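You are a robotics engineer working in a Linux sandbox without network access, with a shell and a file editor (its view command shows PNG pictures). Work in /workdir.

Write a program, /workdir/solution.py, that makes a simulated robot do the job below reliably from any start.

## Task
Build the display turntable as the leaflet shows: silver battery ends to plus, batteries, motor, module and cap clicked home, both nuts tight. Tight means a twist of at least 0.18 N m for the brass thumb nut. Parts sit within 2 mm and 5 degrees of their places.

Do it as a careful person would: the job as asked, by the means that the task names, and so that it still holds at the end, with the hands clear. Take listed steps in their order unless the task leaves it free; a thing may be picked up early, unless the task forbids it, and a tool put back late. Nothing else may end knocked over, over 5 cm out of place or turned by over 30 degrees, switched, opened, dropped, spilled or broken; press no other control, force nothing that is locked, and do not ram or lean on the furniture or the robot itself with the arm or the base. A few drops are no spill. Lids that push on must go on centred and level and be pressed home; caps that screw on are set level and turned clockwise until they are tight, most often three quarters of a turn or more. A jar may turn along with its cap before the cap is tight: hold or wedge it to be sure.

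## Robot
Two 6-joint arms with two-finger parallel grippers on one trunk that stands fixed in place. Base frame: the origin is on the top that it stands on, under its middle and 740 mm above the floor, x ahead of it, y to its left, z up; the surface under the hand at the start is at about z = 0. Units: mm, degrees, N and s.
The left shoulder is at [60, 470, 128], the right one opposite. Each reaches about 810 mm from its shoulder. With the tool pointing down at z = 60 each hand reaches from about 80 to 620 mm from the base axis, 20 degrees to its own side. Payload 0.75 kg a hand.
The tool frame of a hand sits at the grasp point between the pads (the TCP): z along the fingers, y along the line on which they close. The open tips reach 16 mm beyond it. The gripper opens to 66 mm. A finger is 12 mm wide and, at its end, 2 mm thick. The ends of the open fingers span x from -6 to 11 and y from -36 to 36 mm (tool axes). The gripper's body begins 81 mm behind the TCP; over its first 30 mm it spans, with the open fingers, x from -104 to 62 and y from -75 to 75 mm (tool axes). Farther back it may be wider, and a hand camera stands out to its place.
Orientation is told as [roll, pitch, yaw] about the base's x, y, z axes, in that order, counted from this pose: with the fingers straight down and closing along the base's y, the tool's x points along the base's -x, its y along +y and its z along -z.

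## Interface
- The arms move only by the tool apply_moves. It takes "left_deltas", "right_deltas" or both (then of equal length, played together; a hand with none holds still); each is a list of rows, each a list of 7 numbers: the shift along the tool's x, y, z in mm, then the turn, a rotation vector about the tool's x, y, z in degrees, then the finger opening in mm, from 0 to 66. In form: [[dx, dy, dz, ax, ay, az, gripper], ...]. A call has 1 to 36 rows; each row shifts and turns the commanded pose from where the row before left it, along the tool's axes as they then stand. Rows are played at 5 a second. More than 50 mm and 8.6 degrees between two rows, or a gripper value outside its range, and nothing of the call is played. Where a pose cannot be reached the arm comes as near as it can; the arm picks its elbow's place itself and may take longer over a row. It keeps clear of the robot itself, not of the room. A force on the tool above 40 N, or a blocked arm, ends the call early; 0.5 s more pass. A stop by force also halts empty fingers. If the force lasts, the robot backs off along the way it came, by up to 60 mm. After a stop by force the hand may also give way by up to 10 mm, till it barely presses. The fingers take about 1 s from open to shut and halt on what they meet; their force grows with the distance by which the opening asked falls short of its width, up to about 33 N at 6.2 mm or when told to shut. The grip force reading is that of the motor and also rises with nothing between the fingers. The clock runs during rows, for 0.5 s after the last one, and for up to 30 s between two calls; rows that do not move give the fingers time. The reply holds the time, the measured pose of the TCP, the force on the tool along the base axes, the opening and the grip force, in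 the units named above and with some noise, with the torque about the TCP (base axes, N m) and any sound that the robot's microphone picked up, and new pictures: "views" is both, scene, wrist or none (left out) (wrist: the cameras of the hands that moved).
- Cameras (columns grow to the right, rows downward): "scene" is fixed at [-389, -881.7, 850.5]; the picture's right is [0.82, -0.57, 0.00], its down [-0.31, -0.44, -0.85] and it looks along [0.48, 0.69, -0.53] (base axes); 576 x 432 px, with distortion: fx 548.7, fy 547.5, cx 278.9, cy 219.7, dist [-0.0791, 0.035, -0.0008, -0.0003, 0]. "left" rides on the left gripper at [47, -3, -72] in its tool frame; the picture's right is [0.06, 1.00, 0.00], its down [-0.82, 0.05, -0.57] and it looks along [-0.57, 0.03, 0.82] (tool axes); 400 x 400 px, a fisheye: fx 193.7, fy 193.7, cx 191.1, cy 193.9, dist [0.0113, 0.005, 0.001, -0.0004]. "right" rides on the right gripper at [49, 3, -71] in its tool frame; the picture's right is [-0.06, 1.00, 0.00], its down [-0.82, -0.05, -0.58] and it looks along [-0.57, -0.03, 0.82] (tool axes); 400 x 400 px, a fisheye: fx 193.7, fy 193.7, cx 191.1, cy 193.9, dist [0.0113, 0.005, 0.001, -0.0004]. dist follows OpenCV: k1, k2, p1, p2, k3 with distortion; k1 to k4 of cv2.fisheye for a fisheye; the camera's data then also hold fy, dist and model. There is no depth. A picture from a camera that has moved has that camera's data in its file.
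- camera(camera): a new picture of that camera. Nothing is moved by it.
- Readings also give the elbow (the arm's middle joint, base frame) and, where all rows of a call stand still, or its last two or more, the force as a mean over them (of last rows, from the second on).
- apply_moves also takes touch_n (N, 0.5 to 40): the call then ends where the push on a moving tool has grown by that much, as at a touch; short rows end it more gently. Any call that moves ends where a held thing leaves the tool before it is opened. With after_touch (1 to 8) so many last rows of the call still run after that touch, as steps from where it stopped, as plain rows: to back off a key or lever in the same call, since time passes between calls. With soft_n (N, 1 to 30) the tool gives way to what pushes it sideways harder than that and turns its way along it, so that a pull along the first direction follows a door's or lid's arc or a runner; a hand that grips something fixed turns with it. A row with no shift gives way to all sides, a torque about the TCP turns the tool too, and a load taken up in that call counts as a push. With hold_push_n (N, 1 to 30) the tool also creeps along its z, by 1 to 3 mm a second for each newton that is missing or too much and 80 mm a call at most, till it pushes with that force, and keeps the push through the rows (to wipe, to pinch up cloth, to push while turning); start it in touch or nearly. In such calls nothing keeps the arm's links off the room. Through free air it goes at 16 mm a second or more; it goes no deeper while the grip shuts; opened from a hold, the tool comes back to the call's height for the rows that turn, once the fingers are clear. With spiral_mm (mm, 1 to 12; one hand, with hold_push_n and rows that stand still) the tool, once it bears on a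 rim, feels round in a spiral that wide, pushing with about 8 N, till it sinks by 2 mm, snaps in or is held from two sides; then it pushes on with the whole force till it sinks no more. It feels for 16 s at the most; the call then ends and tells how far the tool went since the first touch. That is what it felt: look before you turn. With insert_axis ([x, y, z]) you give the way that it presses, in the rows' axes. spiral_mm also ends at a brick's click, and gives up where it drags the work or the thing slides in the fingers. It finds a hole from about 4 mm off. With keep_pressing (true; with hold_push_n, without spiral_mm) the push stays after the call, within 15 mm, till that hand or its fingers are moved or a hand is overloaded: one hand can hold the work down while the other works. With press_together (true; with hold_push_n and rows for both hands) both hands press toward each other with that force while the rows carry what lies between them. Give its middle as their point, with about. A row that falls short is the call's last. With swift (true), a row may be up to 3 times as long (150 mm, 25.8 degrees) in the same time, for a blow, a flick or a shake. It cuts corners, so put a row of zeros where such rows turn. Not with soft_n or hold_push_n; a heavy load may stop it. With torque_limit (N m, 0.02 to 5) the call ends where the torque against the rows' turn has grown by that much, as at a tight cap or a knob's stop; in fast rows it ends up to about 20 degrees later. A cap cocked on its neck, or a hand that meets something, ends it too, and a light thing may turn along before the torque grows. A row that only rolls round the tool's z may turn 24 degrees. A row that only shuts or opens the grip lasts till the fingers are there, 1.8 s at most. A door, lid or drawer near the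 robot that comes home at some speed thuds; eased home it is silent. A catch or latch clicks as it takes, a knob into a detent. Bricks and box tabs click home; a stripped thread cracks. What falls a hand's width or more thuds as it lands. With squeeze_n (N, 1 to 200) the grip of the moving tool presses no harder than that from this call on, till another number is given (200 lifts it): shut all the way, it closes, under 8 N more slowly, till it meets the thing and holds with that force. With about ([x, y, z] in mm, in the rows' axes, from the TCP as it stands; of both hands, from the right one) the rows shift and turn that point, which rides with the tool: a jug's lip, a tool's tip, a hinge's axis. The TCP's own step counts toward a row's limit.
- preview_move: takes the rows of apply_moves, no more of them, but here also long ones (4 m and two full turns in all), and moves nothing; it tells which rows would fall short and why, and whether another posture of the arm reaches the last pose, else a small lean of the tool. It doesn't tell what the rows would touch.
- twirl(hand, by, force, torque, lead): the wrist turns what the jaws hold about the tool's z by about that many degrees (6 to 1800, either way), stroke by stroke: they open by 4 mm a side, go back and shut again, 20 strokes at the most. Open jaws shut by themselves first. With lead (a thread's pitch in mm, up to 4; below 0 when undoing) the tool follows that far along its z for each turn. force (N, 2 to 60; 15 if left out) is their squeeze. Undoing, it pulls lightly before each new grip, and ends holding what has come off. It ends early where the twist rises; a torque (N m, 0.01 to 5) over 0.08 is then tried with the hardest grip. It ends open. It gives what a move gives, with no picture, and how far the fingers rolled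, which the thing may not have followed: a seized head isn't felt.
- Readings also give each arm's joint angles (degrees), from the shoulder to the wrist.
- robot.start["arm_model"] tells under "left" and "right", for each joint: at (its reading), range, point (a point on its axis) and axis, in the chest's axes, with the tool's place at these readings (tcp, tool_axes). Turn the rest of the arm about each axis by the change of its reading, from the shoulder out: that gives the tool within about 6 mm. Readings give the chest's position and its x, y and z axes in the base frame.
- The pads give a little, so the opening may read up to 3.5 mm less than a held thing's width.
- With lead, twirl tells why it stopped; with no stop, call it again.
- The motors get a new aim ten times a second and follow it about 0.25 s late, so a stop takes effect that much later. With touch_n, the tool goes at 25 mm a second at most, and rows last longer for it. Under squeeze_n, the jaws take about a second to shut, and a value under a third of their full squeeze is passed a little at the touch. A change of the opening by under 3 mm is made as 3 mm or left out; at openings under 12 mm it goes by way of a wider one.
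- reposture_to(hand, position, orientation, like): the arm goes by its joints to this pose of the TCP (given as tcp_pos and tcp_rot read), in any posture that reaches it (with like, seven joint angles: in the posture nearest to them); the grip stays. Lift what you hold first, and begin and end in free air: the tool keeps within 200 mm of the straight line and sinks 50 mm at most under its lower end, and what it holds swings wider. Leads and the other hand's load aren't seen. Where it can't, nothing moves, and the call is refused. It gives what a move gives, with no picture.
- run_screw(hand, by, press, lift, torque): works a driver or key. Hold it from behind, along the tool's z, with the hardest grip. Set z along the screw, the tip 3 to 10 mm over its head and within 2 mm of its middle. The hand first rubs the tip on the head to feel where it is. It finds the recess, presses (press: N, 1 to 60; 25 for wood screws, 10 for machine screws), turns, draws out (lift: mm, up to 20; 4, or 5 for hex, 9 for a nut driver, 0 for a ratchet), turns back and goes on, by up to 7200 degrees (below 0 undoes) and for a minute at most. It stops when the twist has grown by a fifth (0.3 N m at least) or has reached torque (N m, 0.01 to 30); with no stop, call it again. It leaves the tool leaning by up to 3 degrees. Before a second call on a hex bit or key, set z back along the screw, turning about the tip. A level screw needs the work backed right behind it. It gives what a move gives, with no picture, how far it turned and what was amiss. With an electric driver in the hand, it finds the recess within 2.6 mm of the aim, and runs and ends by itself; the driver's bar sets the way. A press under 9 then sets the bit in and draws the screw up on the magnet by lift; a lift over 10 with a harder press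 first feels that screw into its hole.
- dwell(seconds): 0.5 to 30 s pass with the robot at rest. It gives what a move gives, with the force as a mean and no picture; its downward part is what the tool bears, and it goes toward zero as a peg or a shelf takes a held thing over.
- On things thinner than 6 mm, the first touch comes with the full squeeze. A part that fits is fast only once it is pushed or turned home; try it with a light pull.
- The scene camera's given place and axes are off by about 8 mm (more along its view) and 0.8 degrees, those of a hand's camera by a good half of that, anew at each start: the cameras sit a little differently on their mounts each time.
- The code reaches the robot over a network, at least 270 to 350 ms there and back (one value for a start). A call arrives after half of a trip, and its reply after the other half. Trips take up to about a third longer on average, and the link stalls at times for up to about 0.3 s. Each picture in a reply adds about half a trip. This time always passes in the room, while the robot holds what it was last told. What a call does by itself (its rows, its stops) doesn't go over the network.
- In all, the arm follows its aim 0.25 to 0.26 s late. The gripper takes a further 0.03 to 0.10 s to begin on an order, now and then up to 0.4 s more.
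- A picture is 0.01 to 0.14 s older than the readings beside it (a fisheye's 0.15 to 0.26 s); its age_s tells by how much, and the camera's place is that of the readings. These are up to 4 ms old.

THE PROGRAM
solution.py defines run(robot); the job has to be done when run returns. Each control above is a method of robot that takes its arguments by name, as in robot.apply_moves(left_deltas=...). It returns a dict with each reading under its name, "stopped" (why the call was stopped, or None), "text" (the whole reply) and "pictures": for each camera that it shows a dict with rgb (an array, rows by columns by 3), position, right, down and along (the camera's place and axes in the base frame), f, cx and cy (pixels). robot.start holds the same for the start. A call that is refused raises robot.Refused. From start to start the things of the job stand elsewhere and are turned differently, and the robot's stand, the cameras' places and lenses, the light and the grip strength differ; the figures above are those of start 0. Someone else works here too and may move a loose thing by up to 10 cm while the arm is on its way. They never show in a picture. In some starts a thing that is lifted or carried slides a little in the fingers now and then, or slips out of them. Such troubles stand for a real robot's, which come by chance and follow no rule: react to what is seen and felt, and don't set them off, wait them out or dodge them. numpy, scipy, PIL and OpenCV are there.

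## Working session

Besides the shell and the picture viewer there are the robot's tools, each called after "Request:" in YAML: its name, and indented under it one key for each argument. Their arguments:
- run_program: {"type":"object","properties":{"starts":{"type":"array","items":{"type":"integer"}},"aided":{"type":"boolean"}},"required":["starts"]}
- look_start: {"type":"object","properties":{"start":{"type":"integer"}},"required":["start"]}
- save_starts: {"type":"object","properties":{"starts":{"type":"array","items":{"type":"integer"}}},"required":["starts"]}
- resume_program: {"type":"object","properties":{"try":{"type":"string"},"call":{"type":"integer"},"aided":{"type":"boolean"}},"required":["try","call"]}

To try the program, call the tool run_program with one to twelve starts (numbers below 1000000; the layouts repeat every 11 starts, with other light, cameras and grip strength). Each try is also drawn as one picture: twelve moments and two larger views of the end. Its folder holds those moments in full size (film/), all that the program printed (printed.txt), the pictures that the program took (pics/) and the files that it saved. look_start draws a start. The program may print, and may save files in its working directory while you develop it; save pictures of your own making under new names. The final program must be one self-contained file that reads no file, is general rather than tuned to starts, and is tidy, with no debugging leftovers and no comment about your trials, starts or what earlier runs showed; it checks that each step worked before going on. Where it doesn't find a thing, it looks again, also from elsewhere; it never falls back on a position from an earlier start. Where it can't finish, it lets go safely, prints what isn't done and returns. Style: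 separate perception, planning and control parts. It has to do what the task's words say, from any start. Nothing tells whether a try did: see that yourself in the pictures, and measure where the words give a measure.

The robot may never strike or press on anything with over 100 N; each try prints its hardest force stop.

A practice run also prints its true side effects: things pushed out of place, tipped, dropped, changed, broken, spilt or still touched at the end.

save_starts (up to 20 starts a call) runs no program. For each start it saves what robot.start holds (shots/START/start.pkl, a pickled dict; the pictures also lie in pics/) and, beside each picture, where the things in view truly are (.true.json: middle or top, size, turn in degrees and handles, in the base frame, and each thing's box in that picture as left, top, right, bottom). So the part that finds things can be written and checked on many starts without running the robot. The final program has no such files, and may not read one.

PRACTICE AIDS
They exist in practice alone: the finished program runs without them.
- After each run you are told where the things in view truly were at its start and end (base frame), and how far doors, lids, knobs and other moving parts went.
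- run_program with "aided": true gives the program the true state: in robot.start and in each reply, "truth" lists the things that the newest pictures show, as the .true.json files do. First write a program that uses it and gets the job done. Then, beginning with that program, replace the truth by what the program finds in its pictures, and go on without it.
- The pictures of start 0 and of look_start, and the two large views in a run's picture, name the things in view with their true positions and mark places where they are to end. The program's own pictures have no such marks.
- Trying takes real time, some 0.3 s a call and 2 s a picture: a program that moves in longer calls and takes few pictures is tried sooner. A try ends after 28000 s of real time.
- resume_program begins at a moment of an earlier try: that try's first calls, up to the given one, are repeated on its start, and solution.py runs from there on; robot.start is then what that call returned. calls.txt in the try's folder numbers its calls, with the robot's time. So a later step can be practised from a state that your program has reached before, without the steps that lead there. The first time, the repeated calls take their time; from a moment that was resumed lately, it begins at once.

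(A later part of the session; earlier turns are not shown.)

Request:
run_program:
  starts: [44,45,46,47,48,49,50,51,52,53,54,55]
  aided: true

```text
start 44: the program ran to its end; ended at 2304 s after 1192 calls; force stops 0; side effects: none; picture: runs/039_start44/film.png
truly, at the start (base frame, mm): white gear middle [213.0, -245.0, 17.0], turned -90.0 degrees; yellow gear middle [210.0, -42.0, 17.0], turned 170.0 degrees; blue gear middle [283.0, -176.0, 17.0], turned 153.0 degrees; red drive gear middle [288.0, -263.0, 39.0], turned -123.0 degrees; clear top plate middle [373.0, 385.0, 18.0], turned -90.0 degrees; steel ball middle [249.0, 297.0, 17.0], turned 125.0 degrees; steel ball middle [262.0, 229.0, 17.0], turned -174.0 degrees; steel ball middle [180.0, 25.0, 17.0], turned -162.0 degrees; black platter middle [468.0, -258.0, 18.0], turned -87.0 degrees; green battery middle [209.0, 522.0, 7.0], turned -12.0 degrees; green battery middle [189.0, 285.0, 17.0], turned -2.0 degrees; brass thumb nut middle [241.0, 411.0, 17.0], turned -171.0 degrees; brass thumb nut middle [183.0, 188.0, 17.0], turned -92.0 degrees; round motor middle [224.0, 340.0, 22.0], turned 77.0 degrees; speed module middle [158.0, 120.0, 17.0], turned -134.0 degrees; silver centre cap middle [476.0, -141.0, 11.0], turned 87.0 degrees
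truly, at the end (base frame, mm): clear top plate middle [312.0, 111.0, 76.0], turned -90.0 degrees; black platter middle [313.0, 110.0, 95.0], turned -75.0 degrees; brass thumb nut middle [255.0, 188.0, 79.0], turned 116.0 degrees; brass thumb nut middle [371.0, 32.0, 79.0], turned -134.0 degrees; silver centre cap middle [313.0, 110.0, 111.0], turned 117.0 degrees; yellow paint bottle middle [331.0, -594.0, 41.0], turned -90.0 degrees; needle oil bottle middle [275.0, -594.0, 31.0], turned -90.0 degrees; small colour cup middle [389.0, -594.0, 24.0], turned -90.0 degrees; green paint bottle middle [331.0, -652.0, 41.0], turned -90.0 degrees; cleaner bottle middle [331.0, -710.0, 44.0], turned -90.0 degrees; airbrush middle [267.0, -720.0, 17.0], turned -90.0 degrees; airbrush project board middle [411.0, -710.0, 5.0], turned -90.0 degrees; red paint bottle middle [331.0, -768.0, 41.0], turned -90.0 degrees; airbrush caddy middle [502.0, -710.0, 21.0], turned -90.0 degrees; turntable chassis middle [313.0, 110.0, 47.0], turned -90.0 degrees; turntable project board middle [313.0, 110.0, 7.0], turned -90.0 degrees
Trying again: the fingers missed the battery.
Trying again: the fingers missed the ball.
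Trying again: the cap has moved.
Trying again: the cap has moved.

start 45: the program ran to its end; ended at 2433 s after 1145 calls; force stops 0; side effects: none; picture: runs/039_start45/film.png
truly, at the start (base frame, mm): white gear middle [518.0, -288.0, 16.0], turned 86.0 degrees; yellow gear middle [225.0, -63.0, 17.0], turned 19.0 degrees; blue gear middle [228.0, -137.0, 17.0], turned -9.0 degrees; red drive gear middle [382.0, -257.0, 39.0], turned -45.0 degrees; clear top plate middle [423.0, 385.0, 18.0], turned -90.0 degrees; steel ball middle [202.0, 93.0, 7.0], turned 99.0 degrees; steel ball middle [246.0, 240.0, 17.0], turned -90.0 degrees; steel ball middle [238.0, 303.0, 17.0], turned 110.0 degrees; black platter middle [418.0, -115.0, 19.0], turned -90.0 degrees; green battery middle [308.0, 249.0, 17.0], turned 150.0 degrees; green battery middle [203.0, 197.0, 7.0], turned -87.0 degrees; brass thumb nut middle [257.0, 140.0, 17.0], turned -126.0 degrees; brass thumb nut middle [288.0, -100.0, 17.0], turned 127.0 degrees; round motor middle [247.0, 410.0, 22.0], turned -13.0 degrees; speed module middle [241.0, 18.0, 19.0], turned 39.0 degrees; silver centre cap middle [319.0, -154.0, 17.0], turned 151.0 degrees
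truly, at the end (base frame, mm): white gear middle [334.0, 71.0, 47.0], turned 168.0 degrees; yellow gear middle [362.0, 56.0, 52.0], turned 36.0 degrees; clear top plate middle [363.0, 111.0, 76.0], turned -90.0 degrees; black platter middle [363.0, 111.0, 95.0], turned -48.0 degrees; green battery middle [343.0, 172.0, 31.0], turned -91.0 degrees; brass thumb nut middle [305.0, 189.0, 79.0], turned 165.0 degrees; brass thumb nut middle [421.0, 33.0, 79.0], turned 133.0 degrees; round motor middle [326.0, 101.0, 33.0], turned -25.0 degrees; silver centre cap middle [363.0, 111.0, 111.0], turned -133.0 degrees; yellow paint bottle middle [381.0, -594.0, 41.0], turned -90.0 degrees; needle oil bottle middle [325.0, -594.0, 31.0], turned -90.0 degrees; small colour cup middle [439.0, -594.0, 24.0], turned -90.0 degrees; green paint bottle middle [381.0, -652.0, 41.0], turned -90.0 degrees; cleaner bottle middle [381.0, -710.0, 44.0], turned -90.0 degrees; airbrush middle [318.0, -720.0, 17.0], turned -90.0 degrees; airbrush project board middle [461.0, -710.0, 5.0], turned -90.0 degrees
Trying again: the red gear does not go into its place.
Trying again: the top plate has moved.
Trying again: the top plate is not where it was seen.

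start 46: the program ran to its end; ended at 1784 s after 612 calls; force stops 0; side effects: none; picture: runs/039_start46/film.png
truly, at the start (base frame, mm): white gear middle [272.0, -208.0, 17.0], turned -14.0 degrees; yellow gear middle [217.0, -131.0, 17.0], turned 87.0 degrees; blue gear middle [443.0, -332.0, 17.0], turned 150.0 degrees; red drive gear middle [358.0, -348.0, 39.0], turned -90.0 degrees; clear top plate middle [423.0, 285.0, 18.0], turned -90.0 degrees; steel ball middle [302.0, 315.0, 17.0], turned -150.0 degrees; steel ball middle [247.0, 137.0, 17.0], turned 128.0 degrees; black platter middle [418.0, -215.0, 19.0], turned -90.0 degrees; green battery middle [248.0, 458.0, 7.0], turned -1.0 degrees; green battery middle [255.0, 355.0, 17.0], turned -90.0 degrees; brass thumb nut middle [206.0, 75.0, 11.0], turned -21.0 degrees; brass thumb nut middle [205.0, -209.0, 11.0], turned 115.0 degrees; round motor middle [286.0, 229.0, 22.0], turned -134.0 degrees; speed module middle [383.0, 417.0, 16.0], turned 77.0 degrees; silver centre cap middle [501.0, -401.0, 11.0], turned 76.0 degrees; turntable chassis middle [363.0, 10.0, 47.0], turned -90.0 degrees
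truly, at the end (base frame, mm): white gear middle [272.0, -208.0, 17.0], turned -14.0 degrees; yellow gear middle [217.0, -131.0, 17.0], turned 87.0 degrees; blue gear middle [443.0, -332.0, 17.0], turned 150.0 degrees; red drive gear middle [358.0, -348.0, 39.0], turned -90.0 degrees; clear top plate middle [423.0, 285.0, 17.0], turned -90.0 degrees; steel ball middle [247.0, 137.0, 17.0], turned 128.0 degrees; steel ball middle [66.0, 220.0, 7.0], turned -81.0 degrees; black platter middle [418.0, -215.0, 18.0], turned -90.0 degrees; green battery middle [381.0, 71.0, 31.0], turned -90.0 degrees; green battery middle [343.0, 71.0, 31.0], turned -90.0 degrees; brass thumb nut middle [206.0, 75.0, 11.0], turned -24.0 degrees; brass thumb nut middle [205.0, -208.0, 11.0], turned 117.0 degrees; round motor middle [46.0, 37.0, 13.0], turned -172.0 degrees; speed module middle [417.0, 31.0, 29.0], turned -90.0 degrees; silver centre cap middle [501.0, -400.0, 11.0], turned 73.0 degrees; yellow paint bottle middle [381.0, -694.0, 41.0], turned -90.0 degrees
Trying again: the left arm stopped: stopped in row 16 (left hand): the held thing left the tool; the commanded pose is now the measured one.
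Trying again: the motor is not where it was seen.
Trying again: no motor is to be seen.
Trying again: the motor is not where it was seen.
Trying again: no motor is to be seen.
Trying again: the motor is not where it was seen.
Trying again: no motor is to be seen.
Trying again: the motor is not where it was seen.
Trying again: no motor is to be seen.
Trying again: no motor is to be seen.
>CAP_S or TR[0]>CAP_T: raise RuntimeError('DEV CAP')
                                             ^^^^^^^^^^^^^^^^^^^^^^^^^^^^^
RuntimeError: DEV CAP

start 47: the program ran to its end; ended at 1910 s after 1357 calls; force stops 0; side effects: none; picture: runs/039_start47/film.png
truly, at the start (base frame, mm): white gear middle [213.0, -395.0, 17.0], turned -90.0 degrees; yellow gear middle [207.0, -180.0, 17.0], turned 25.0 degrees; blue gear middle [235.0, -311.0, 17.0], turned -5.0 degrees; red drive gear middle [477.0, -430.0, 36.0], turned 32.0 degrees; clear top plate middle [433.0, 306.0, 18.0], turned -171.0 degrees; steel ball middle [433.0, 192.0, 17.0], turned 55.0 degrees; steel ball middle [203.0, 112.0, 17.0], turned -179.0 degrees; steel ball middle [401.0, 193.0, 17.0], turned -162.0 degrees; black platter middle [368.0, -265.0, 19.0], turned -90.0 degrees; green battery middle [229.0, 351.0, 17.0], turned -179.0 degrees; green battery middle [191.0, 273.0, 19.0], turned 27.0 degrees; brass thumb nut middle [308.0, 148.0, 17.0], turned 23.0 degrees; brass thumb nut middle [273.0, 104.0, 17.0], turned -87.0 degrees; round motor middle [222.0, 172.0, 22.0], turned 51.0 degrees; speed module middle [174.0, 72.0, 19.0], turned -123.0 degrees; silver centre cap middle [332.0, -388.0, 17.0], turned 36.0 degrees
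truly, at the end (base frame, mm): white gear middle [284.0, -80.0, 47.0], turned -39.0 degrees; yellow gear middle [311.0, -95.0, 52.0], turned 25.0 degrees; red drive gear middle [313.0, -40.0, 84.0], turned 89.0 degrees; clear top plate middle [313.0, -41.0, 76.0], turned -91.0 degrees; steel ball middle [287.0, -86.0, 80.0], turned 25.0 degrees; steel ball middle [364.0, -41.0, 80.0], turned 153.0 degrees; steel ball middle [288.0, 5.0, 80.0], turned -178.0 degrees; black platter middle [313.0, -40.0, 95.0], turned -93.0 degrees; brass thumb nut middle [255.0, 38.0, 79.0], turned -32.0 degrees; brass thumb nut middle [370.0, -119.0, 79.0], turned -1.0 degrees; silver centre cap middle [313.0, -40.0, 111.0], turned 80.0 degrees; yellow paint bottle middle [331.0, -744.0, 41.0], turned -90.0 degrees; small colour cup middle [389.0, -744.0, 24.0], turned -90.0 degrees; needle oil bottle middle [275.0, -744.0, 31.0], turned -90.0 degrees; green paint bottle middle [331.0, -802.0, 41.0], turned -90.0 degrees; turntable chassis middle [312.0, -40.0, 47.0], turned -90.0 degrees
Trying again: the white gear is not where it was seen.

start 48: the program ran to its end; ended at 1965 s after 982 calls; force stops 0; side effects: none; picture: runs/039_start48/film.png
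truly, at the start (base frame, mm): white gear middle [349.0, -186.0, 17.0], turned -80.0 degrees; yellow gear middle [168.0, -155.0, 17.0], turned -155.0 degrees; blue gear middle [226.0, -228.0, 17.0], turned -72.0 degrees; red drive gear middle [317.0, -301.0, 39.0], turned 100.0 degrees; clear top plate middle [373.0, 335.0, 18.0], turned -90.0 degrees; steel ball middle [267.0, 452.0, 17.0], turned -16.0 degrees; steel ball middle [163.0, 95.0, 17.0], turned 37.0 degrees; steel ball middle [239.0, 294.0, 17.0], turned -116.0 degrees; black platter middle [451.0, -330.0, 19.0], turned 169.0 degrees; green battery middle [164.0, 203.0, 17.0], turned 9.0 degrees; brass thumb nut middle [242.0, 185.0, 17.0], turned -114.0 degrees; brass thumb nut middle [187.0, -8.0, 17.0], turned -134.0 degrees; round motor middle [188.0, 346.0, 22.0], turned 131.0 degrees; speed module middle [212.0, 467.0, 16.0], turned 78.0 degrees; silver centre cap middle [451.0, -197.0, 17.0], turned -35.0 degrees; turntable chassis middle [313.0, 60.0, 47.0], turned -90.0 degrees
truly, at the end (base frame, mm): white gear middle [278.0, 18.0, 47.0], turned -67.0 degrees; yellow gear middle [304.0, 2.0, 52.0], turned -173.0 degrees; red drive gear middle [309.0, 56.0, 84.0], turned 129.0 degrees; clear top plate middle [309.0, 56.0, 76.0], turned -94.0 degrees; steel ball middle [280.0, 13.0, 80.0], turned -79.0 degrees; steel ball middle [361.0, 53.0, 80.0], turned 61.0 degrees; steel ball middle [287.0, 103.0, 80.0], turned -167.0 degrees; black platter middle [309.0, 56.0, 95.0], turned -141.0 degrees; green battery middle [293.0, 118.0, 31.0], turned -95.0 degrees; brass thumb nut middle [256.0, 138.0, 79.0], turned -130.0 degrees; brass thumb nut middle [362.0, -26.0, 79.0], turned -146.0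 degrees; round motor middle [272.0, 49.0, 33.0], turned 142.0 degrees; silver centre cap middle [309.0, 56.0, 111.0], turned 7.0 degrees; yellow paint bottle middle [331.0, -644.0, 41.0], turned -90.0 degrees; small colour cup middle [389.0, -644.0, 24.0], turned -90.0 degrees; needle oil bottle middle [275.0, -644.0, 31.0], turned -90.0 degrees
Trying again: the fingers missed the nut.

start 49: the program ran to its end; ended at 2130 s after 1285 calls; force stops 0; side effects: none; picture: runs/039_start49/film.png
truly, at the start (base frame, mm): white gear middle [243.0, -73.0, 17.0], turned -168.0 degrees; yellow gear middle [208.0, -146.0, 15.0], turned -131.0 degrees; blue gear middle [337.0, -271.0, 17.0], turned -20.0 degrees; red drive gear middle [351.0, -141.0, 39.0], turned -39.0 degrees; clear top plate middle [460.0, 339.0, 18.0], turned 178.0 degrees; steel ball middle [260.0, 63.0, 17.0], turned -13.0 degrees; steel ball middle [314.0, 145.0, 17.0], turned 155.0 degrees; steel ball middle [346.0, 161.0, 17.0], turned 14.0 degrees; black platter middle [505.0, -367.0, 19.0], turned 18.0 degrees; green battery middle [280.0, 284.0, 17.0], turned -148.0 degrees; green battery middle [214.0, 396.0, 17.0], turned -137.0 degrees; brass thumb nut middle [237.0, 263.0, 17.0], turned -41.0 degrees; brass thumb nut middle [214.0, 159.0, 17.0], turned 102.0 degrees; round motor middle [250.0, 100.0, 22.0], turned -91.0 degrees; speed module middle [279.0, 422.0, 9.0], turned -3.0 degrees; silver centre cap middle [265.0, -400.0, 11.0], turned -20.0 degrees
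truly, at the end (base frame, mm): white gear middle [334.0, -30.0, 47.0], turned -169.0 degrees; yellow gear middle [361.0, -45.0, 52.0], turned 131.0 degrees; red drive gear middle [362.0, 10.0, 84.0], turned -26.0 degrees; clear top plate middle [363.0, 10.0, 76.0], turned -90.0 degrees; steel ball middle [415.0, 10.0, 80.0], turned 31.0 degrees; steel ball middle [336.0, -34.0, 80.0], turned 169.0 degrees; steel ball middle [336.0, 56.0, 80.0], turned 31.0 degrees; black platter middle [363.0, 10.0, 95.0], turned 63.0 degrees; brass thumb nut middle [419.0, -69.0, 79.0], turned -124.0 degrees; brass thumb nut middle [305.0, 88.0, 79.0], turned 75.0 degrees; silver centre cap middle [362.0, 10.0, 111.0], turned 117.0 degrees; yellow paint bottle middle [381.0, -694.0, 41.0], turned -90.0 degrees; needle oil bottle middle [325.0, -694.0, 31.0], turned -90.0 degrees; small colour cup middle [439.0, -694.0, 24.0], turned -90.0 degrees; green paint bottle middle [381.0, -752.0, 41.0], turned -90.0 degrees; cleaner bottle middle [381.0, -810.0, 44.0], turned -90.0 degrees
truly, parts that move: blue mailer left back ear turns from 90 (shut) to 0 (open) degrees: 0 at the start, 0 to 0 on the way, 0 at the end

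start 50: the program ran to its end; ended at 2364 s after 1390 calls; force stops 0; side effects: none; picture: runs/039_start50/film.png
truly, at the start (base frame, mm): white gear middle [205.0, -433.0, 17.0], turned 127.0 degrees; yellow gear middle [234.0, -191.0, 17.0], turned 45.0 degrees; blue gear middle [213.0, -310.0, 17.0], turned -90.0 degrees; red drive gear middle [342.0, -391.0, 39.0], turned -25.0 degrees; clear top plate middle [373.0, 235.0, 18.0], turned -90.0 degrees; steel ball middle [278.0, 359.0, 17.0], turned -75.0 degrees; steel ball middle [168.0, 334.0, 17.0], turned 150.0 degrees; steel ball middle [152.0, -33.0, 7.0], turned 77.0 degrees; black platter middle [368.0, -265.0, 19.0], turned -90.0 degrees; green battery middle [209.0, 267.0, 17.0], turned 175.0 degrees; green battery middle [225.0, 334.0, 17.0], turned 92.0 degrees; brass thumb nut middle [305.0, 97.0, 17.0], turned -41.0 degrees; brass thumb nut middle [200.0, -119.0, 17.0], turned 120.0 degrees; round motor middle [185.0, 88.0, 22.0], turned 16.0 degrees; speed module middle [179.0, 174.0, 19.0], turned 167.0 degrees; silver centre cap middle [457.0, -413.0, 17.0], turned 50.0 degrees
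truly, at the end (base frame, mm): white gear middle [283.0, -81.0, 47.0], turned 172.0 degrees; yellow gear middle [311.0, -95.0, 52.0], turned 44.0 degrees; red drive gear middle [312.0, -41.0, 84.0], turned 21.0 degrees; clear top plate middle [312.0, -41.0, 76.0], turned -91.0 degrees; steel ball middle [286.0, -85.0, 80.0], turned -90.0 degrees; steel ball middle [288.0, 5.0, 80.0], turned 28.0 degrees; steel ball middle [365.0, -41.0, 80.0], turned 137.0 degrees; black platter middle [312.0, -41.0, 95.0], turned -69.0 degrees; brass thumb nut middle [369.0, -119.0, 79.0], turned -111.0 degrees; brass thumb nut middle [255.0, 38.0, 79.0], turned 135.0 degrees; silver centre cap middle [312.0, -41.0, 111.0], turned 95.0 degrees; yellow paint bottle middle [331.0, -744.0, 41.0], turned -90.0 degrees; needle oil bottle middle [275.0, -744.0, 31.0], turned -90.0 degrees; small colour cup middle [389.0, -744.0, 24.0], turned -90.0 degrees; green paint bottle middle [331.0, -802.0, 41.0], turned -90.0 degrees

start 51: the program ran to its end; ended at 2109 s after 1005 calls; force stops 0; side effects: none; picture: runs/039_start51/film.png
truly, at the start (base frame, mm): white gear middle [270.0, -298.0, 15.0], turned -121.0 degrees; yellow gear middle [224.0, -137.0, 17.0], turned -127.0 degrees; blue gear middle [257.0, -219.0, 17.0], turned -113.0 degrees; red drive gear middle [401.0, -243.0, 39.0], turned 79.0 degrees; clear top plate middle [493.0, 419.0, 18.0], turned -173.0 degrees; steel ball middle [252.0, 285.0, 17.0], turned 171.0 degrees; steel ball middle [220.0, 277.0, 17.0], turned 20.0 degrees; steel ball middle [240.0, 30.0, 17.0], turned 88.0 degrees; black platter middle [418.0, -115.0, 19.0], turned -90.0 degrees; green battery middle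 [304.0, 552.0, 7.0], turned -148.0 degrees; green battery middle [309.0, 425.0, 17.0], turned -6.0 degrees; brass thumb nut middle [220.0, 323.0, 17.0], turned -65.0 degrees; brass thumb nut middle [278.0, -47.0, 17.0], turned -43.0 degrees; round motor middle [219.0, 453.0, 22.0], turned 105.0 degrees; speed module middle [361.0, 249.0, 19.0], turned -105.0 degrees; silver centre cap middle [496.0, -242.0, 17.0], turned -69.0 degrees
truly, at the end (base frame, mm): clear top plate middle [363.0, 111.0, 76.0], turned -90.0 degrees; black platter middle [363.0, 110.0, 95.0], turned -28.0 degrees; brass thumb nut middle [304.0, 189.0, 79.0], turned -106.0 degrees; brass thumb nut middle [420.0, 32.0, 79.0], turned -78.0 degrees; silver centre cap middle [363.0, 110.0, 111.0], turned 5.0 degrees; yellow paint bottle middle [381.0, -594.0, 41.0], turned -90.0 degrees; needle oil bottle middle [325.0, -594.0, 31.0], turned -90.0 degrees; green paint bottle middle [381.0, -652.0, 41.0], turned -90.0 degrees; cleaner bottle middle [381.0, -710.0, 44.0], turned -90.0 degrees; airbrush middle [317.0, -720.0, 17.0], turned -90.0 degrees; airbrush project board middle [461.0, -710.0, 5.0], turned -90.0 degrees; red paint bottle middle [381.0, -768.0, 41.0], turned -90.0 degrees; turntable chassis middle [362.0, 111.0, 47.0], turned -90.0 degrees; turntable project board middle [363.0, 110.0, 7.0], turned -90.0 degrees; airbrush caddy middle [552.0, -710.0, 21.0], turned -90.0 degrees; blue paint bottle middle [381.0, -826.0, 41.0], turned -90.0 degrees

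start 52: the program ran to its end; ended at 2167 s after 1223 calls; force stops 0; side effects: none; picture: runs/039_start52/film.png
truly, at the start (base frame, mm): white gear middle [286.0, -273.0, 17.0], turned 76.0 degrees; yellow gear middle [202.0, -33.0, 14.0], turned 154.0 degrees; blue gear middle [508.0, -254.0, 17.0], turned -112.0 degrees; red drive gear middle [382.0, -266.0, 39.0], turned 158.0 degrees; clear top plate middle [496.0, 440.0, 18.0], turned 3.0 degrees; steel ball middle [235.0, 426.0, 17.0], turned 172.0 degrees; steel ball middle [113.0, 144.0, 7.0], turned -82.0 degrees; steel ball middle [206.0, 240.0, 7.0], turned 117.0 degrees; black platter middle [347.0, -72.0, 19.0], turned 88.0 degrees; green battery middle [325.0, 249.0, 17.0], turned 3.0 degrees; green battery middle [251.0, 567.0, 7.0], turned 168.0 degrees; brass thumb nut middle [217.0, 186.0, 17.0], turned 124.0 degrees; brass thumb nut middle [285.0, 370.0, 17.0], turned -91.0 degrees; round motor middle [258.0, 259.0, 22.0], turned 104.0 degrees; speed module middle [228.0, 315.0, 19.0], turned -50.0 degrees; silver centre cap middle [271.0, -208.0, 17.0], turned -104.0 degrees
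truly, at the end (base frame, mm): yellow gear middle [361.0, 56.0, 52.0], turned 50.0 degrees; clear top plate middle [363.0, 111.0, 76.0], turned -90.0 degrees; black platter middle [363.0, 110.0, 95.0], turned 141.0 degrees; brass thumb nut middle [305.0, 189.0, 79.0], turned 112.0 degrees; brass thumb nut middle [420.0, 32.0, 79.0], turned 162.0 degrees; silver centre cap middle [363.0, 110.0, 111.0], turned -59.0 degrees; yellow paint bottle middle [381.0, -594.0, 41.0], turned -90.0 degrees; needle oil bottle middle [325.0, -594.0, 31.0], turned -90.0 degrees; small colour cup middle [439.0, -594.0, 24.0], turned -90.0 degrees; green paint bottle middle [381.0, -652.0, 41.0], turned -90.0 degrees; cleaner bottle middle [381.0, -710.0, 44.0], turned -90.0 degrees; airbrush middle [317.0, -720.0, 17.0], turned -90.0 degrees; airbrush project board middle [461.0, -710.0, 5.0], turned -90.0 degrees; red paint bottle middle [381.0, -768.0, 41.0], turned -90.0 degrees; turntable chassis middle [363.0, 111.0, 47.0], turned -90.0 degrees; turntable project board middle [363.0, 110.0, 7.0], turned -90.0 degrees
Trying again: the motor is not where it was seen.
Trying again: the left arm stopped: stopped in row 6 (left hand): the held thing left the tool; the commanded pose is now the measured one.

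start 53: the program ran to its end; ended at 2102 s after 1037 calls; force stops 0; side effects: none; picture: runs/039_start53/film.png
truly, at the start (base frame, mm): white gear middle [284.0, -236.0, 17.0], turned 71.0 degrees; yellow gear middle [240.0, 6.0, 17.0], turned 96.0 degrees; blue gear middle [226.0, -135.0, 17.0], turned 89.0 degrees; red drive gear middle [356.0, -302.0, 37.0], turned 174.0 degrees; clear top plate middle [423.0, 385.0, 18.0], turned -90.0 degrees; steel ball middle [335.0, 241.0, 17.0], turned 148.0 degrees; steel ball middle [204.0, 87.0, 7.0], turned -14.0 degrees; steel ball middle [301.0, 235.0, 17.0], turned 162.0 degrees; black platter middle [418.0, -115.0, 19.0], turned -90.0 degrees; green battery middle [325.0, 470.0, 17.0], turned -81.0 degrees; green battery middle [223.0, 292.0, 17.0], turned 152.0 degrees; brass thumb nut middle [311.0, -20.0, 17.0], turned 33.0 degrees; brass thumb nut middle [205.0, 202.0, 12.0], turned 66.0 degrees; round motor middle [233.0, 354.0, 22.0], turned 126.0 degrees; speed module middle [207.0, 438.0, 16.0], turned -44.0 degrees; silver centre cap middle [434.0, -278.0, 17.0], turned -104.0 degrees
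truly, at the end (base frame, mm): yellow gear middle [361.0, 56.0, 52.0], turned 97.0 degrees; clear top plate middle [362.0, 111.0, 76.0], turned -91.0 degrees; black platter middle [361.0, 111.0, 95.0], turned -67.0 degrees; brass thumb nut middle [305.0, 189.0, 79.0], turned 34.0 degrees; brass thumb nut middle [420.0, 32.0, 79.0], turned 141.0 degrees; silver centre cap middle [361.0, 111.0, 111.0], turned -19.0 degrees; yellow paint bottle middle [381.0, -594.0, 41.0], turned -90.0 degrees; needle oil bottle middle [325.0, -594.0, 31.0], turned -90.0 degrees; green paint bottle middle [381.0, -652.0, 41.0], turned -90.0 degrees; cleaner bottle middle [381.0, -710.0, 44.0], turned -90.0 degrees; airbrush middle [318.0, -720.0, 17.0], turned -90.0 degrees; airbrush project board middle [461.0, -710.0, 5.0], turned -90.0 degrees; red paint bottle middle [381.0, -768.0, 41.0], turned -90.0 degrees; turntable chassis middle [362.0, 111.0, 47.0], turned -90.0 degrees; turntable project board middle [363.0, 110.0, 7.0], turned -90.0 degrees; airbrush caddy middle [552.0, -710.0, 21.0], turned -90.0 degrees

start 54: the program ran to its end; ended at 1879 s after 893 calls; force stops 0; side effects: none; picture: runs/039_start54/film.png
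truly, at the start (base frame, mm): white gear middle [266.0, -382.0, 17.0], turned -93.0 degrees; yellow gear middle [181.0, -132.0, 17.0], turned -110.0 degrees; blue gear middle [171.0, -275.0, 17.0], turned -70.0 degrees; red drive gear middle [358.0, -399.0, 39.0], turned -70.0 degrees; clear top plate middle [360.0, 353.0, 18.0], turned 95.0 degrees; steel ball middle [438.0, 225.0, 17.0], turned -39.0 degrees; steel ball middle [270.0, 102.0, 17.0], turned 60.0 degrees; steel ball middle [232.0, 105.0, 17.0], turned 136.0 degrees; black platter middle [388.0, -279.0, 19.0], turned -179.0 degrees; green battery middle [211.0, 161.0, 17.0], turned 38.0 degrees; green battery middle [375.0, 206.0, 17.0], turned -89.0 degrees; brass thumb nut middle [165.0, 32.0, 17.0], turned -81.0 degrees; brass thumb nut middle [245.0, -262.0, 17.0], turned -60.0 degrees; round motor middle [309.0, 154.0, 22.0], turned 24.0 degrees; speed module middle [154.0, 198.0, 15.0], turned 169.0 degrees; silver centre cap middle [434.0, -413.0, 17.0], turned 171.0 degrees
truly, at the end (base frame, mm): white gear middle [285.0, -79.0, 47.0], turned -62.0 degrees; yellow gear middle [312.0, -94.0, 52.0], turned -126.0 degrees; red drive gear middle [313.0, -39.0, 84.0], turned -22.0 degrees; clear top plate middle [312.0, -39.0, 76.0], turned -90.0 degrees; steel ball middle [286.0, 6.0, 80.0], turned -124.0 degrees; steel ball middle [365.0, -39.0, 80.0], turned 59.0 degrees; steel ball middle [287.0, -84.0, 80.0], turned 120.0 degrees; black platter middle [313.0, -40.0, 95.0], turned -112.0 degrees; green battery middle [293.0, 22.0, 32.0], turned -90.0 degrees; green battery middle [331.0, 22.0, 31.0], turned -90.0 degrees; brass thumb nut middle [255.0, 39.0, 79.0], turned -107.0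 degrees; brass thumb nut middle [371.0, -117.0, 79.0], turned -82.0 degrees; silver centre cap middle [313.0, -39.0, 111.0], turned -145.0 degrees; yellow paint bottle middle [331.0, -744.0, 41.0], turned -90.0 degrees; small colour cup middle [389.0, -744.0, 24.0], turned -90.0 degrees; needle oil bottle middle [275.0, -744.0, 31.0], turned -90.0 degrees
Trying again: the module is not where it was seen.

start 55: the program ran to its end; ended at 2555 s after 1331 calls; force stops 0; side effects: none; picture: runs/039_start55/film.png
truly, at the start (base frame, mm): white gear middle [213.0, -245.0, 17.0], turned -90.0 degrees; yellow gear middle [210.0, -42.0, 17.0], turned 170.0 degrees; blue gear middle [283.0, -176.0, 17.0], turned 153.0 degrees; red drive gear middle [288.0, -263.0, 39.0], turned -123.0 degrees; clear top plate middle [373.0, 385.0, 18.0], turned -90.0 degrees; steel ball middle [249.0, 297.0, 17.0], turned 125.0 degrees; steel ball middle [262.0, 229.0, 17.0], turned -174.0 degrees; steel ball middle [180.0, 25.0, 17.0], turned -162.0 degrees; black platter middle [468.0, -258.0, 18.0], turned -87.0 degrees; green battery middle [209.0, 522.0, 7.0], turned -12.0 degrees; green battery middle [189.0, 285.0, 17.0], turned -1.0 degrees; brass thumb nut middle [241.0, 411.0, 17.0], turned -171.0 degrees; brass thumb nut middle [183.0, 188.0, 17.0], turned -92.0 degrees; round motor middle [224.0, 340.0, 22.0], turned 77.0 degrees; speed module middle [158.0, 120.0, 17.0], turned -134.0 degrees; silver centre cap middle [476.0, -141.0, 11.0], turned 87.0 degrees
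truly, at the end (base frame, mm): clear top plate middle [313.0, 111.0, 76.0], turned -90.0 degrees; black platter middle [313.0, 110.0, 95.0], turned -73.0 degrees; brass thumb nut middle [255.0, 189.0, 79.0], turned 117.0 degrees; brass thumb nut middle [371.0, 33.0, 79.0], turned -115.0 degrees; silver centre cap middle [313.0, 110.0, 111.0], turned 68.0 degrees; yellow paint bottle middle [331.0, -594.0, 41.0], turned -90.0 degrees; needle oil bottle middle [275.0, -594.0, 31.0], turned -90.0 degrees; small colour cup middle [389.0, -594.0, 24.0], turned -90.0 degrees; green paint bottle middle [331.0, -652.0, 41.0], turned -90.0 degrees; cleaner bottle middle [331.0, -710.0, 44.0], turned -90.0 degrees; airbrush middle [268.0, -720.0, 17.0], turned -90.0 degrees; airbrush project board middle [411.0, -710.0, 5.0], turned -90.0 degrees; red paint bottle middle [331.0, -768.0, 41.0], turned -90.0 degrees; airbrush caddy middle [502.0, -710.0, 21.0], turned -90.0 degrees; turntable chassis middle [313.0, 111.0, 47.0], turned -90.0 degrees; turntable project board middle [313.0, 110.0, 7.0], turned -90.0 degrees
Trying again: the left arm stopped: stopped in row 7 (left hand): the held thing left the tool; the commanded pose is now the measured one.
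Trying again: the nut is not tight.
Trying again: the left arm stopped: stopped in row 5 (left hand): the held thing left the tool; the commanded pose is now the measured one.
```

```bash
cd /workdir
cat dev/s.sh dev/brief.sh; grep -v "glide\|push" runs/039_start46/out.txt | awk '/STEP 3 /,0' | cut -c1-330 | head -60
```

```text
#!/bin/bash
# summary of a run's out.txt: s.sh 032_start17 [from step]
f=$(ls -d /workdir/runs/$1*)/out.txt
awk -v s="${2:-0}" '/^STEP/{on=($2>=s)} on' $f | grep "STEP\|PLAN\|TROUBLE\|LOST\|SEATED\|SLID\|seated\|!!\|pushed\|down\|blocked\|snug\|stroke\|twist\|square\|tight\|no view\|END\|Error" | sed 's/np.float64//g' | cut -c1-${3:-130}
#!/bin/bash
# brief.sh RUN FROMSTEP TOSTEP [keep]: log with only the last glides of each descent
awk -v a=$2 -v b=$3 '/^STEP/{on=($2>=a && $2<=b)} on' $(ls -d /workdir/runs/$1*)/out.txt | sed 's/np.float64//g' | awk -v K=${4:-2} '/glide/{n++; buf[n]=$0; next} {if(n){for(i=n-K+1;i<=n;i++) if(i>0) print buf[i]}; n=0; print}' | cut -c1-${5:-170}
STEP 3 motor call 245 sim 434.60 wall 282.56 cpu 38.29
  inspect left [('motor', [281.1, 226.6, 8.4], 0, np.float64(0.62)), ('ball', [297.2, 312.9, 10.7], 0, np.float64(0.61)), ('ball', [240.6, 134.5, 11.2], 0, np.float64(0.57))]
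PLAN motor left 0.52 (0.0, 25) None
  track [-0.16 -0.45 -0.01 -0.09  0.38 -0.  ] 0.57 0.57 125
  track [-0.05  0.63  0.07  0.92  0.17 -0.  ] 0.48 0.48 118
  miss [-0.09 -0.28 -0.49] [ 0.86 -0.41  2.85]
  closed 24.60 [ 1.16 -1.11  4.46]
  !! 262 ['stopped in row 16 (left hand): the held thing left the tool; the commanded pose is now the measured one'] [322.76  14.43 149.74] 0.00
TROUBLE the left arm stopped: stopped in row 16 (left hand): the held thing left the tool; the commanded pose is now the measured one
LOST motor [322.76  14.43 149.74] [-34.54   6.68   0.26]
  strays [([324.0, 9.0, 26.0], 115, np.float64(0.17)), ([320.0, -2.0, 25.0], 130, np.float64(0.16)), ([329.0, 3.0, 20.0], 98, np.float64(0.15))]
  tight travel 15.00 [555.63 429.08 168.57] [144.74 553.24 189.15] 106.48 32.00 10.25
  no view the left arm finds no clear way to [145. 553. 189.]
SURVEY 11 [('platter', [411.0, -219.0, 10.0], np.float64(0.79)), ('red gear', [350.0, -351.0, 10.0], np.float64(0.71)), ('blue gear', [435.0, -335.0, 10.0], np.float64(0.72)), ('top plate', [418.0, 282.0, 10.0], np.float64(0.74)), ('white gear', [265.0, -209.0, 9.0], np.float64(0.71)), ('yellow gear', [210.0, -132.0, 10.0], np.f
  strays [([189.0, -213.0, 23.0], 152, np.float64(0.25)), ([194.0, -195.0, 9.0], 87, np.float64(0.18)), ([195.0, -197.0, 14.0], 122, np.float64(0.16))]
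SURVEY 14 [('platter', [408.0, -219.0, 13.0], np.float64(0.78)), ('red gear', [350.0, -351.0, 10.0], np.float64(0.75)), ('blue gear', [435.0, -335.0, 10.0], np.float64(0.72)), ('top plate', [419.0, 283.0, 11.0], np.float64(0.75)), ('white gear', [265.0, -210.0, 9.0], np.float64(0.78)), ('yellow gear', [210.0, -132.0, 10.0], np.f
  strays [([196.0, 75.0, 20.0], 150, np.float64(0.49)), ([196.0, 76.0, 22.0], 145, np.float64(0.49)), ([194.0, 82.0, 20.0], 121, np.float64(0.36))]
  inspect left [('nut', [204.9, 71.6, 5.7], 50, np.float64(0.63)), ('ball', [241.7, 133.8, 11.3], 0, np.float64(0.47))]
  strays [([200.0, 80.0, 8.0], 114, np.float64(0.08)), ([205.0, 65.0, 15.0], 144, np.float64(0.07)), ([199.0, 79.0, 5.0], 101, np.float64(0.06))]
TROUBLE the motor is not where it was seen
  tight travel 59.50 [329.54 539.53 161.04] [173.79 531.91 159.73] 71.71 11.71 10.71
  tight travel 56.78 [172.44 532.84 162.96] [339.8 440.1 220. ] 86.81 11.21 11.31
SURVEY 16 [('platter', [411.0, -218.0, 10.0], np.float64(0.8)), ('red gear', [350.0, -350.0, 10.0], np.float64(0.68)), ('blue gear', [435.0, -336.0, 10.0], np.float64(0.74)), ('top plate', [419.0, 282.0, 10.0], np.float64(0.75)), ('white gear', [265.0, -209.0, 10.0], np.float64(0.73)), ('yellow gear', [210.0, -132.0, 10.0], np.f
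  strays [([209.0, 90.0, 8.0], 91, np.float64(0.26)), ([197.0, 88.0, 22.0], 163, np.float64(0.23)), ([197.0, 87.0, 22.0], 164, np.float64(0.23))]
SURVEY 16 [('platter', [410.0, -218.0, 10.0], np.float64(0.8)), ('red gear', [350.0, -350.0, 11.0], np.float64(0.76)), ('blue gear', [436.0, -336.0, 11.0], np.float64(0.74)), ('top plate', [419.0, 282.0, 10.0], np.float64(0.74)), ('white gear', [264.0, -210.0, 9.0], np.float64(0.75)), ('yellow gear', [210.0, -133.0, 10.0], np.fl
  strays [([194.0, 25.0, 122.0], 124, np.float64(0.22)), ([191.0, 73.0, 17.0], 143, np.float64(0.2)), ([193.0, 20.0, 125.0], 178, np.float64(0.19))]
TROUBLE no motor is to be seen
  tight travel 15.00 [554.43 428.69 169.38] [144.74 553.24 189.15] 106.61 32.00 10.25
  no view the left arm finds no clear way to [145. 553. 189.]
SURVEY 11 [('platter', [411.0, -219.0, 10.0], np.float64(0.8)), ('red gear', [350.0, -351.0, 10.0], np.float64(0.72)), ('blue gear', [435.0, -335.0, 10.0], np.float64(0.72)), ('top plate', [419.0, 283.0, 11.0], np.float64(0.74)), ('white gear', [265.0, -209.0, 9.0], np.float64(0.69)), ('yellow gear', [210.0, -132.0, 10.0], np.fl
  strays [([205.0, -210.0, 2.0], 82, np.float64(0.22)), ([186.0, -199.0, 18.0], 94, np.float64(0.21)), ([198.0, -198.0, 6.0], 73, np.float64(0.17))]
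SURVEY 14 [('platter', [408.0, -219.0, 13.0], np.float64(0.78)), ('red gear', [350.0, -351.0, 10.0], np.float64(0.73)), ('blue gear', [435.0, -335.0, 10.0], np.float64(0.73)), ('top plate', [419.0, 283.0, 11.0], np.float64(0.76)), ('white gear', [265.0, -210.0, 9.0], np.float64(0.78)), ('yellow gear', [210.0, -132.0, 10.0], np.f
  strays [([195.0, 78.0, 25.0], 146, np.float64(0.49)), ([196.0, 76.0, 23.0], 150, np.float64(0.41)), ([196.0, 76.0, 23.0], 170, np.float64(0.39))]
  inspect left [('nut', [204.7, 71.8, 5.9], 50, np.float64(0.62)), ('ball', [241.2, 135.0, 9.2], 0, np.float64(0.49))]
  strays [([190.0, 70.0, 9.0], 97, np.float64(0.23)), ([190.0, 71.0, 9.0], 98, np.float64(0.23)), ([203.0, 69.0, 17.0], 160, np.float64(0.14))]
TROUBLE the motor is not where it was seen
  tight travel 59.50 [329.35 539.33 161.13] [173.79 531.91 159.73] 71.61 11.80 10.88
  tight travel 55.87 [174.12 533.35 162.95] [339.8 440.1 220. ] 86.81 10.82 10.72
SURVEY 16 [('platter', [411.0, -219.0, 9.0], np.float64(0.8)), ('red gear', [351.0, -351.0, 10.0], np.float64(0.67)), ('blue gear', [436.0, -336.0, 11.0], np.float64(0.72)), ('top plate', [418.0, 282.0, 10.0], np.float64(0.75)), ('white gear', [264.0, -210.0, 9.0], np.float64(0.73)), ('yellow gear', [210.0, -133.0, 10.0], np.flo
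  strays [([193.0, 72.0, 21.0], 156, np.float64(0.33)), ([186.0, 78.0, 16.0], 103, np.float64(0.25)), ([196.0, 86.0, 7.0], 86, np.float64(0.17))]
SURVEY 16 [('platter', [410.0, -218.0, 10.0], np.float64(0.8)), ('red gear', [350.0, -350.0, 11.0], np.float64(0.76)), ('blue gear', [435.0, -336.0, 10.0], np.float64(0.73)), ('top plate', [418.0, 283.0, 11.0], np.float64(0.74)), ('white gear', [264.0, -210.0, 9.0], np.float64(0.74)), ('yellow gear', [210.0, -133.0, 10.0], np.fl
  strays [([193.0, 26.0, 123.0], 124, np.float64(0.22)), ([193.0, 20.0, 125.0], 177, np.float64(0.19)), ([193.0, 21.0, 125.0], 178, np.float64(0.18))]
TROUBLE no motor is to be seen
  tight travel 15.00 [555.14 429.08 169.38] [144.74 553.24 189.15] 106.54 32.00 10.25
  no view the left arm finds no clear way to [145. 553. 189.]
SURVEY 11 [('platter', [411.0, -218.0, 9.0], np.float64(0.79)), ('red gear', [350.0, -351.0, 10.0], np.float64(0.73)), ('blue gear', [435.0, -335.0, 10.0], np.float64(0.72)), ('top plate', [419.0, 282.0, 10.0], np.float64(0.74)), ('white gear', [265.0, -209.0, 9.0], np.float64(0.71)), ('yellow gear', [210.0, -132.0, 10.0], np.fl
  strays [([198.0, -199.0, 6.0], 77, np.float64(0.19)), ([208.0, -34.0, 133.0], 106, np.float64(0.14)), ([205.0, -210.0, 1.0], 84, np.float64(0.14))]
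SURVEY 14 [('platter', [408.0, -219.0, 12.0], np.float64(0.78)), ('red gear', [349.0, -351.0, 10.0], np.float64(0.74)), ('blue gear', [435.0, -336.0, 10.0], np.float64(0.74)), ('top plate', [419.0, 283.0, 11.0], np.float64(0.75)), ('white gear', [265.0, -210.0, 9.0], np.float64(0.77)), ('yellow gear', [210.0, -132.0, 10.0], np.f
  strays [([196.0, 77.0, 24.0], 146, np.float64(0.5)), ([196.0, 76.0, 23.0], 151, np.float64(0.42)), ([196.0, 77.0, 23.0], 170, np.float64(0.41))]
  inspect left [('nut', [204.6, 71.6, 5.1], 50, np.float64(0.61)), ('ball', [240.9, 134.8, 9.6], 0, np.float64(0.49))]
  strays [([190.0, 71.0, 8.0], 98, np.float64(0.24)), ([209.0, 70.0, 14.0], 130, np.float64(0.1)), ([204.0, 66.0, 15.0], 151, np.float64(0.1))]
TROUBLE the motor is not where it was seen
  tight travel 59.50 [329.13 538.62 160.66] [173.79 531.91 159.73] 72.30 11.80 11.16
  tight travel 59.14 [174.52 532.34 163.47] [339.8 440.1 220. ] 86.81 11.42 11.30
SURVEY 16 [('platter', [410.0, -219.0, 10.0], np.float64(0.8)), ('red gear', [350.0, -350.0, 10.0], np.float64(0.68)), ('blue gear', [435.0, -336.0, 10.0], np.float64(0.73)), ('top plate', [419.0, 282.0, 10.0], np.float64(0.76)), ('white gear', [265.0, -210.0, 9.0], np.float64(0.74)), ('yellow gear', [210.0, -132.0, 10.0], np.fl
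  strays [([187.0, 78.0, 13.0], 96, np.float64(0.26)), ([187.0, 78.0, 15.0], 98, np.float64(0.26)), ([187.0, 78.0, 17.0], 98, np.float64(0.25))]
SURVEY 16 [('platter', [411.0, -218.0, 10.0], np.float64(0.8)), ('red gear', [350.0, -350.0, 10.0], np.float64(0.76)), ('blue gear', [435.0, -337.0, 10.0], np.float64(0.74)), ('top plate', [419.0, 282.0, 10.0], np.float64(0.74)), ('white gear', [265.0, -210.0, 9.0], np.float64(0.75)), ('yellow gear', [210.0, -133.0, 10.0], np.fl
  strays [([191.0, 74.0, 19.0], 141, np.float64(0.24)), ([194.0, 74.0, 21.0], 150, np.float64(0.23)), ([210.0, 72.0, 15.0], 130, np.float64(0.22))]
TROUBLE no motor is to be seen
  tight travel 15.00 [553.94 428.88 169.99] [144.74 553.24 189.15] 106.36 32.00 10.25
```

View /workdir/runs/039_start46/film.png

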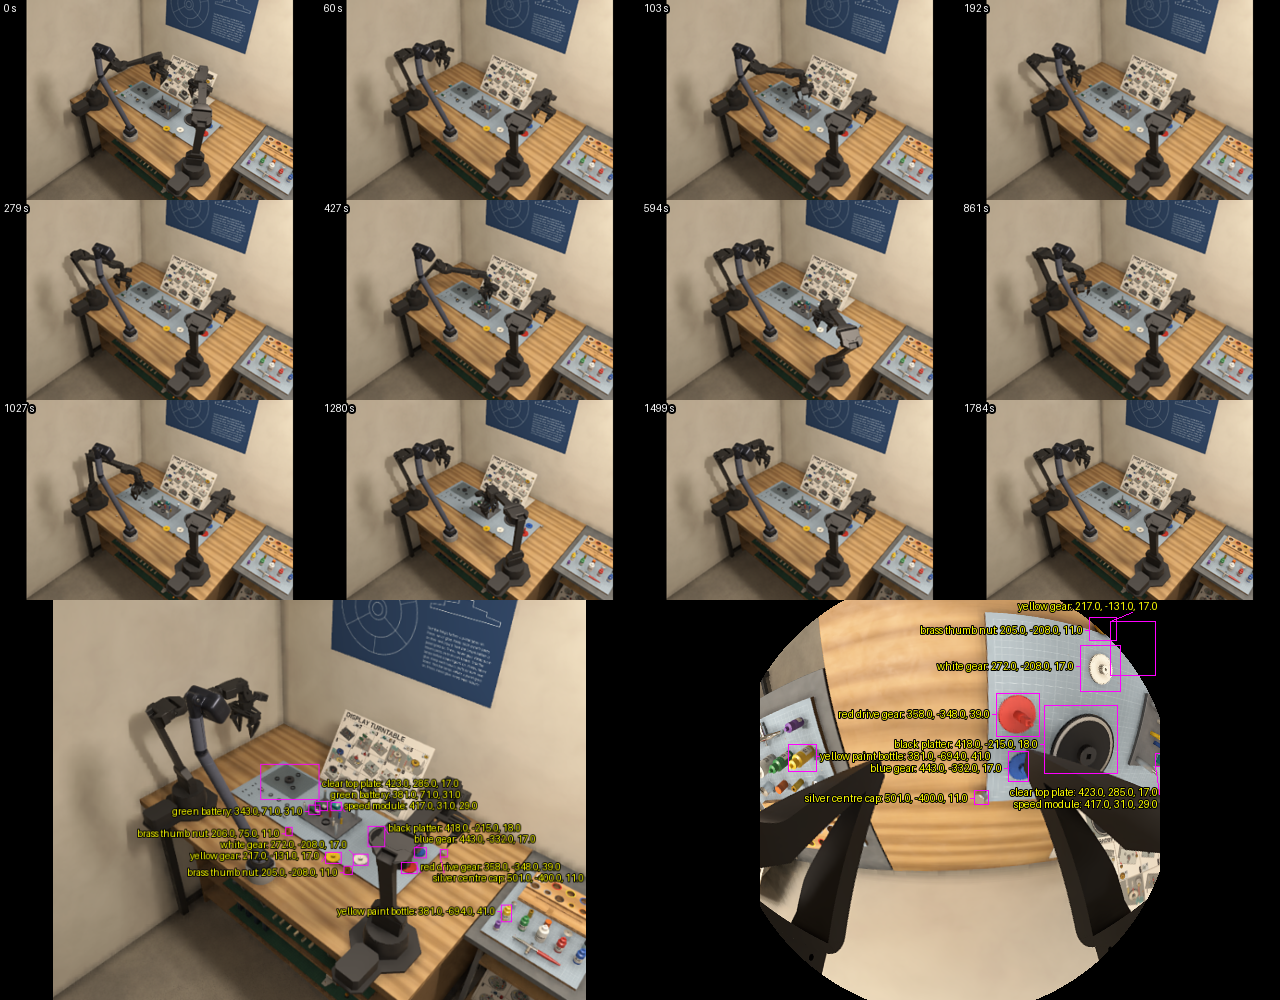

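```bash
cd /workdir && cat > dev/troubles.py <<'EOF'
import glob,sys
for f in sorted(glob.glob(f'/workdir/runs/{sys.argv[1]}*/out.txt')):
    s='';k='';last=''
    for l in open(f):
        if l.startswith('STEP'): k=' '.join(l.split()[1:3])
        x=None
        if 'SLID' in l: x='slid'
        if l.startswith(('LOST','TROUBLE','NOT SEATED')): x=l.strip().replace('TROUBLE','T')[:70]
        if '!!' in l: x=l.strip()[:50]+' '+l.strip().split(']')[-2][-24:]
        if x and k+x!=last and len(s)<900: s+=f'\n    {k}: {x}'; last=k+x
    print(f.split('/')[-2],s)
EOF
python3 dev/troubles.py 039 | grep -v "T the left arm stopped" | head -90
```

```text
039_start44 
    1 battery: T the fingers missed the battery
    9 nut: !! 703 ['stopped in row 7 (left hand): the torque   [250.47 187.27  91.64
    10 nut: !! 827 ['stopped in row 9 (left hand): the torque   [366.06  31.29  90.55
    13 ball: T the fingers missed the ball
    15 cap: T the cap has moved
039_start45 
    7 red: T the red gear does not go into its place
    7 red: slid
    8 top: T the top plate has moved
    8 top: T the top plate is not where it was seen
    9 nut: !! 751 ['stopped in row 8 (left hand): the torque   [298.87 190.83  92.57
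    10 nut: !! 869 ['stopped in row 7 (left hand): the torque   [415.2   35.76  92.15
039_start46 
    3 motor: !! 262 ['stopped in row 16 (left hand): the held t  [322.76  14.43 149.74
    3 motor: LOST motor [322.76  14.43 149.74] [-34.54   6.68   0.26]
    3 motor: T the motor is not where it was seen
    3 motor: T no motor is to be seen
    3 motor: T the motor is not where it was seen
    3 motor: T no motor is to be seen
    3 motor: T the motor is not where it was seen
    3 motor: T no motor is to be seen
    3 motor: T the motor is not where it was seen
    3 motor: T no motor is to be seen
039_start47 
    4 white: T the white gear is not where it was seen
    9 nut: !! 1027 ['stopped in row 10 (left hand): the torqu  [256.47  36.88  91.66
    10 nut: !! 1152 ['stopped in row 8 (right hand): the torqu [ 370.61 -121.54   93.2 
039_start48 
    9 nut: !! 583 ['stopped in row 8 (left hand): the torque   [265.77 144.2   92.49
    10 nut: T the fingers missed the nut
    10 nut: !! 732 ['stopped in row 12 (right hand): the torqu  [374.7  -18.77  91.35
039_start49 
    9 nut: !! 881 ['stopped in row 9 (left hand): the torque   [301.95  81.25  91.61
    10 nut: !! 1046 ['stopped in row 9 (right hand): the torqu  [414.42 -78.64  90.18
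039_start50 
    9 nut: !! 907 ['stopped in row 9 (left hand): the torque   [269.82  43.84  92.35
    10 nut: !! 1111 ['stopped in row 10 (right hand): the torq [ 387.97 -113.18   90.5 
039_start51 
    9 nut: !! 609 ['stopped in row 9 (left hand): the torque   [299.97 185.66  92.51
    10 nut: !! 734 ['stopped in row 12 (left hand): the torque  [414.62  28.52  94.78
039_start52 
    3 motor: T the motor is not where it was seen
    8 top: !! 692 ['stopped in row 6 (left hand): the held th  [487.44 442.3   58.69
    8 top: LOST top plate [487.44 442.3   58.69] [130.65 330.65  -0.16]
    9 nut: !! 834 ['stopped in row 8 (left hand): the torque   [298.28 188.78  92.55
    10 nut: !! 949 ['stopped in row 13 (left hand): the torque  [413.76  33.44  91.6 
039_start53 
    9 nut: !! 628 ['stopped in row 10 (left hand): the torque  [318.38 198.39  92.82
    10 nut: !! 749 ['stopped in row 9 (left hand): the torque   [437.68  45.79  92.86
039_start54 
    2 module: T the module is not where it was seen
    9 nut: !! 550 ['stopped in row 10 (left hand): the torque  [252.03  37.26  91.53
    10 nut: !! 673 ['stopped in row 8 (right hand): the torque [ 369.18 -120.17   91.97
039_start55 
    9 nut: !! 736 ['stopped in row 9 (left hand): the torque   [250.13 187.61  93.13
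    10 nut: !! 779 ['stopped in row 7 (left hand): the held th  [178.37 187.6   58.56
    10 nut: LOST nut [178.37 187.6   58.56] [-129.99   78.3    -0.47]
    10 nut: !! 876 ['stopped in row 26 (left hand): the torque  [367.03  31.67  88.41
    10 nut: T the nut is not tight
    10 nut: !! 937 ['stopped in row 6 (left hand): the torque   [364.95  30.76  92.53
    14 platter: !! 1132 ['stopped in row 5 (left hand): the held t  [234.69 -73.98 142.6 
    14 platter: LOST platter [234.69 -73.98 142.6 ] [ -73.39 -183.91   -0.04]
    15 cap: slid
```

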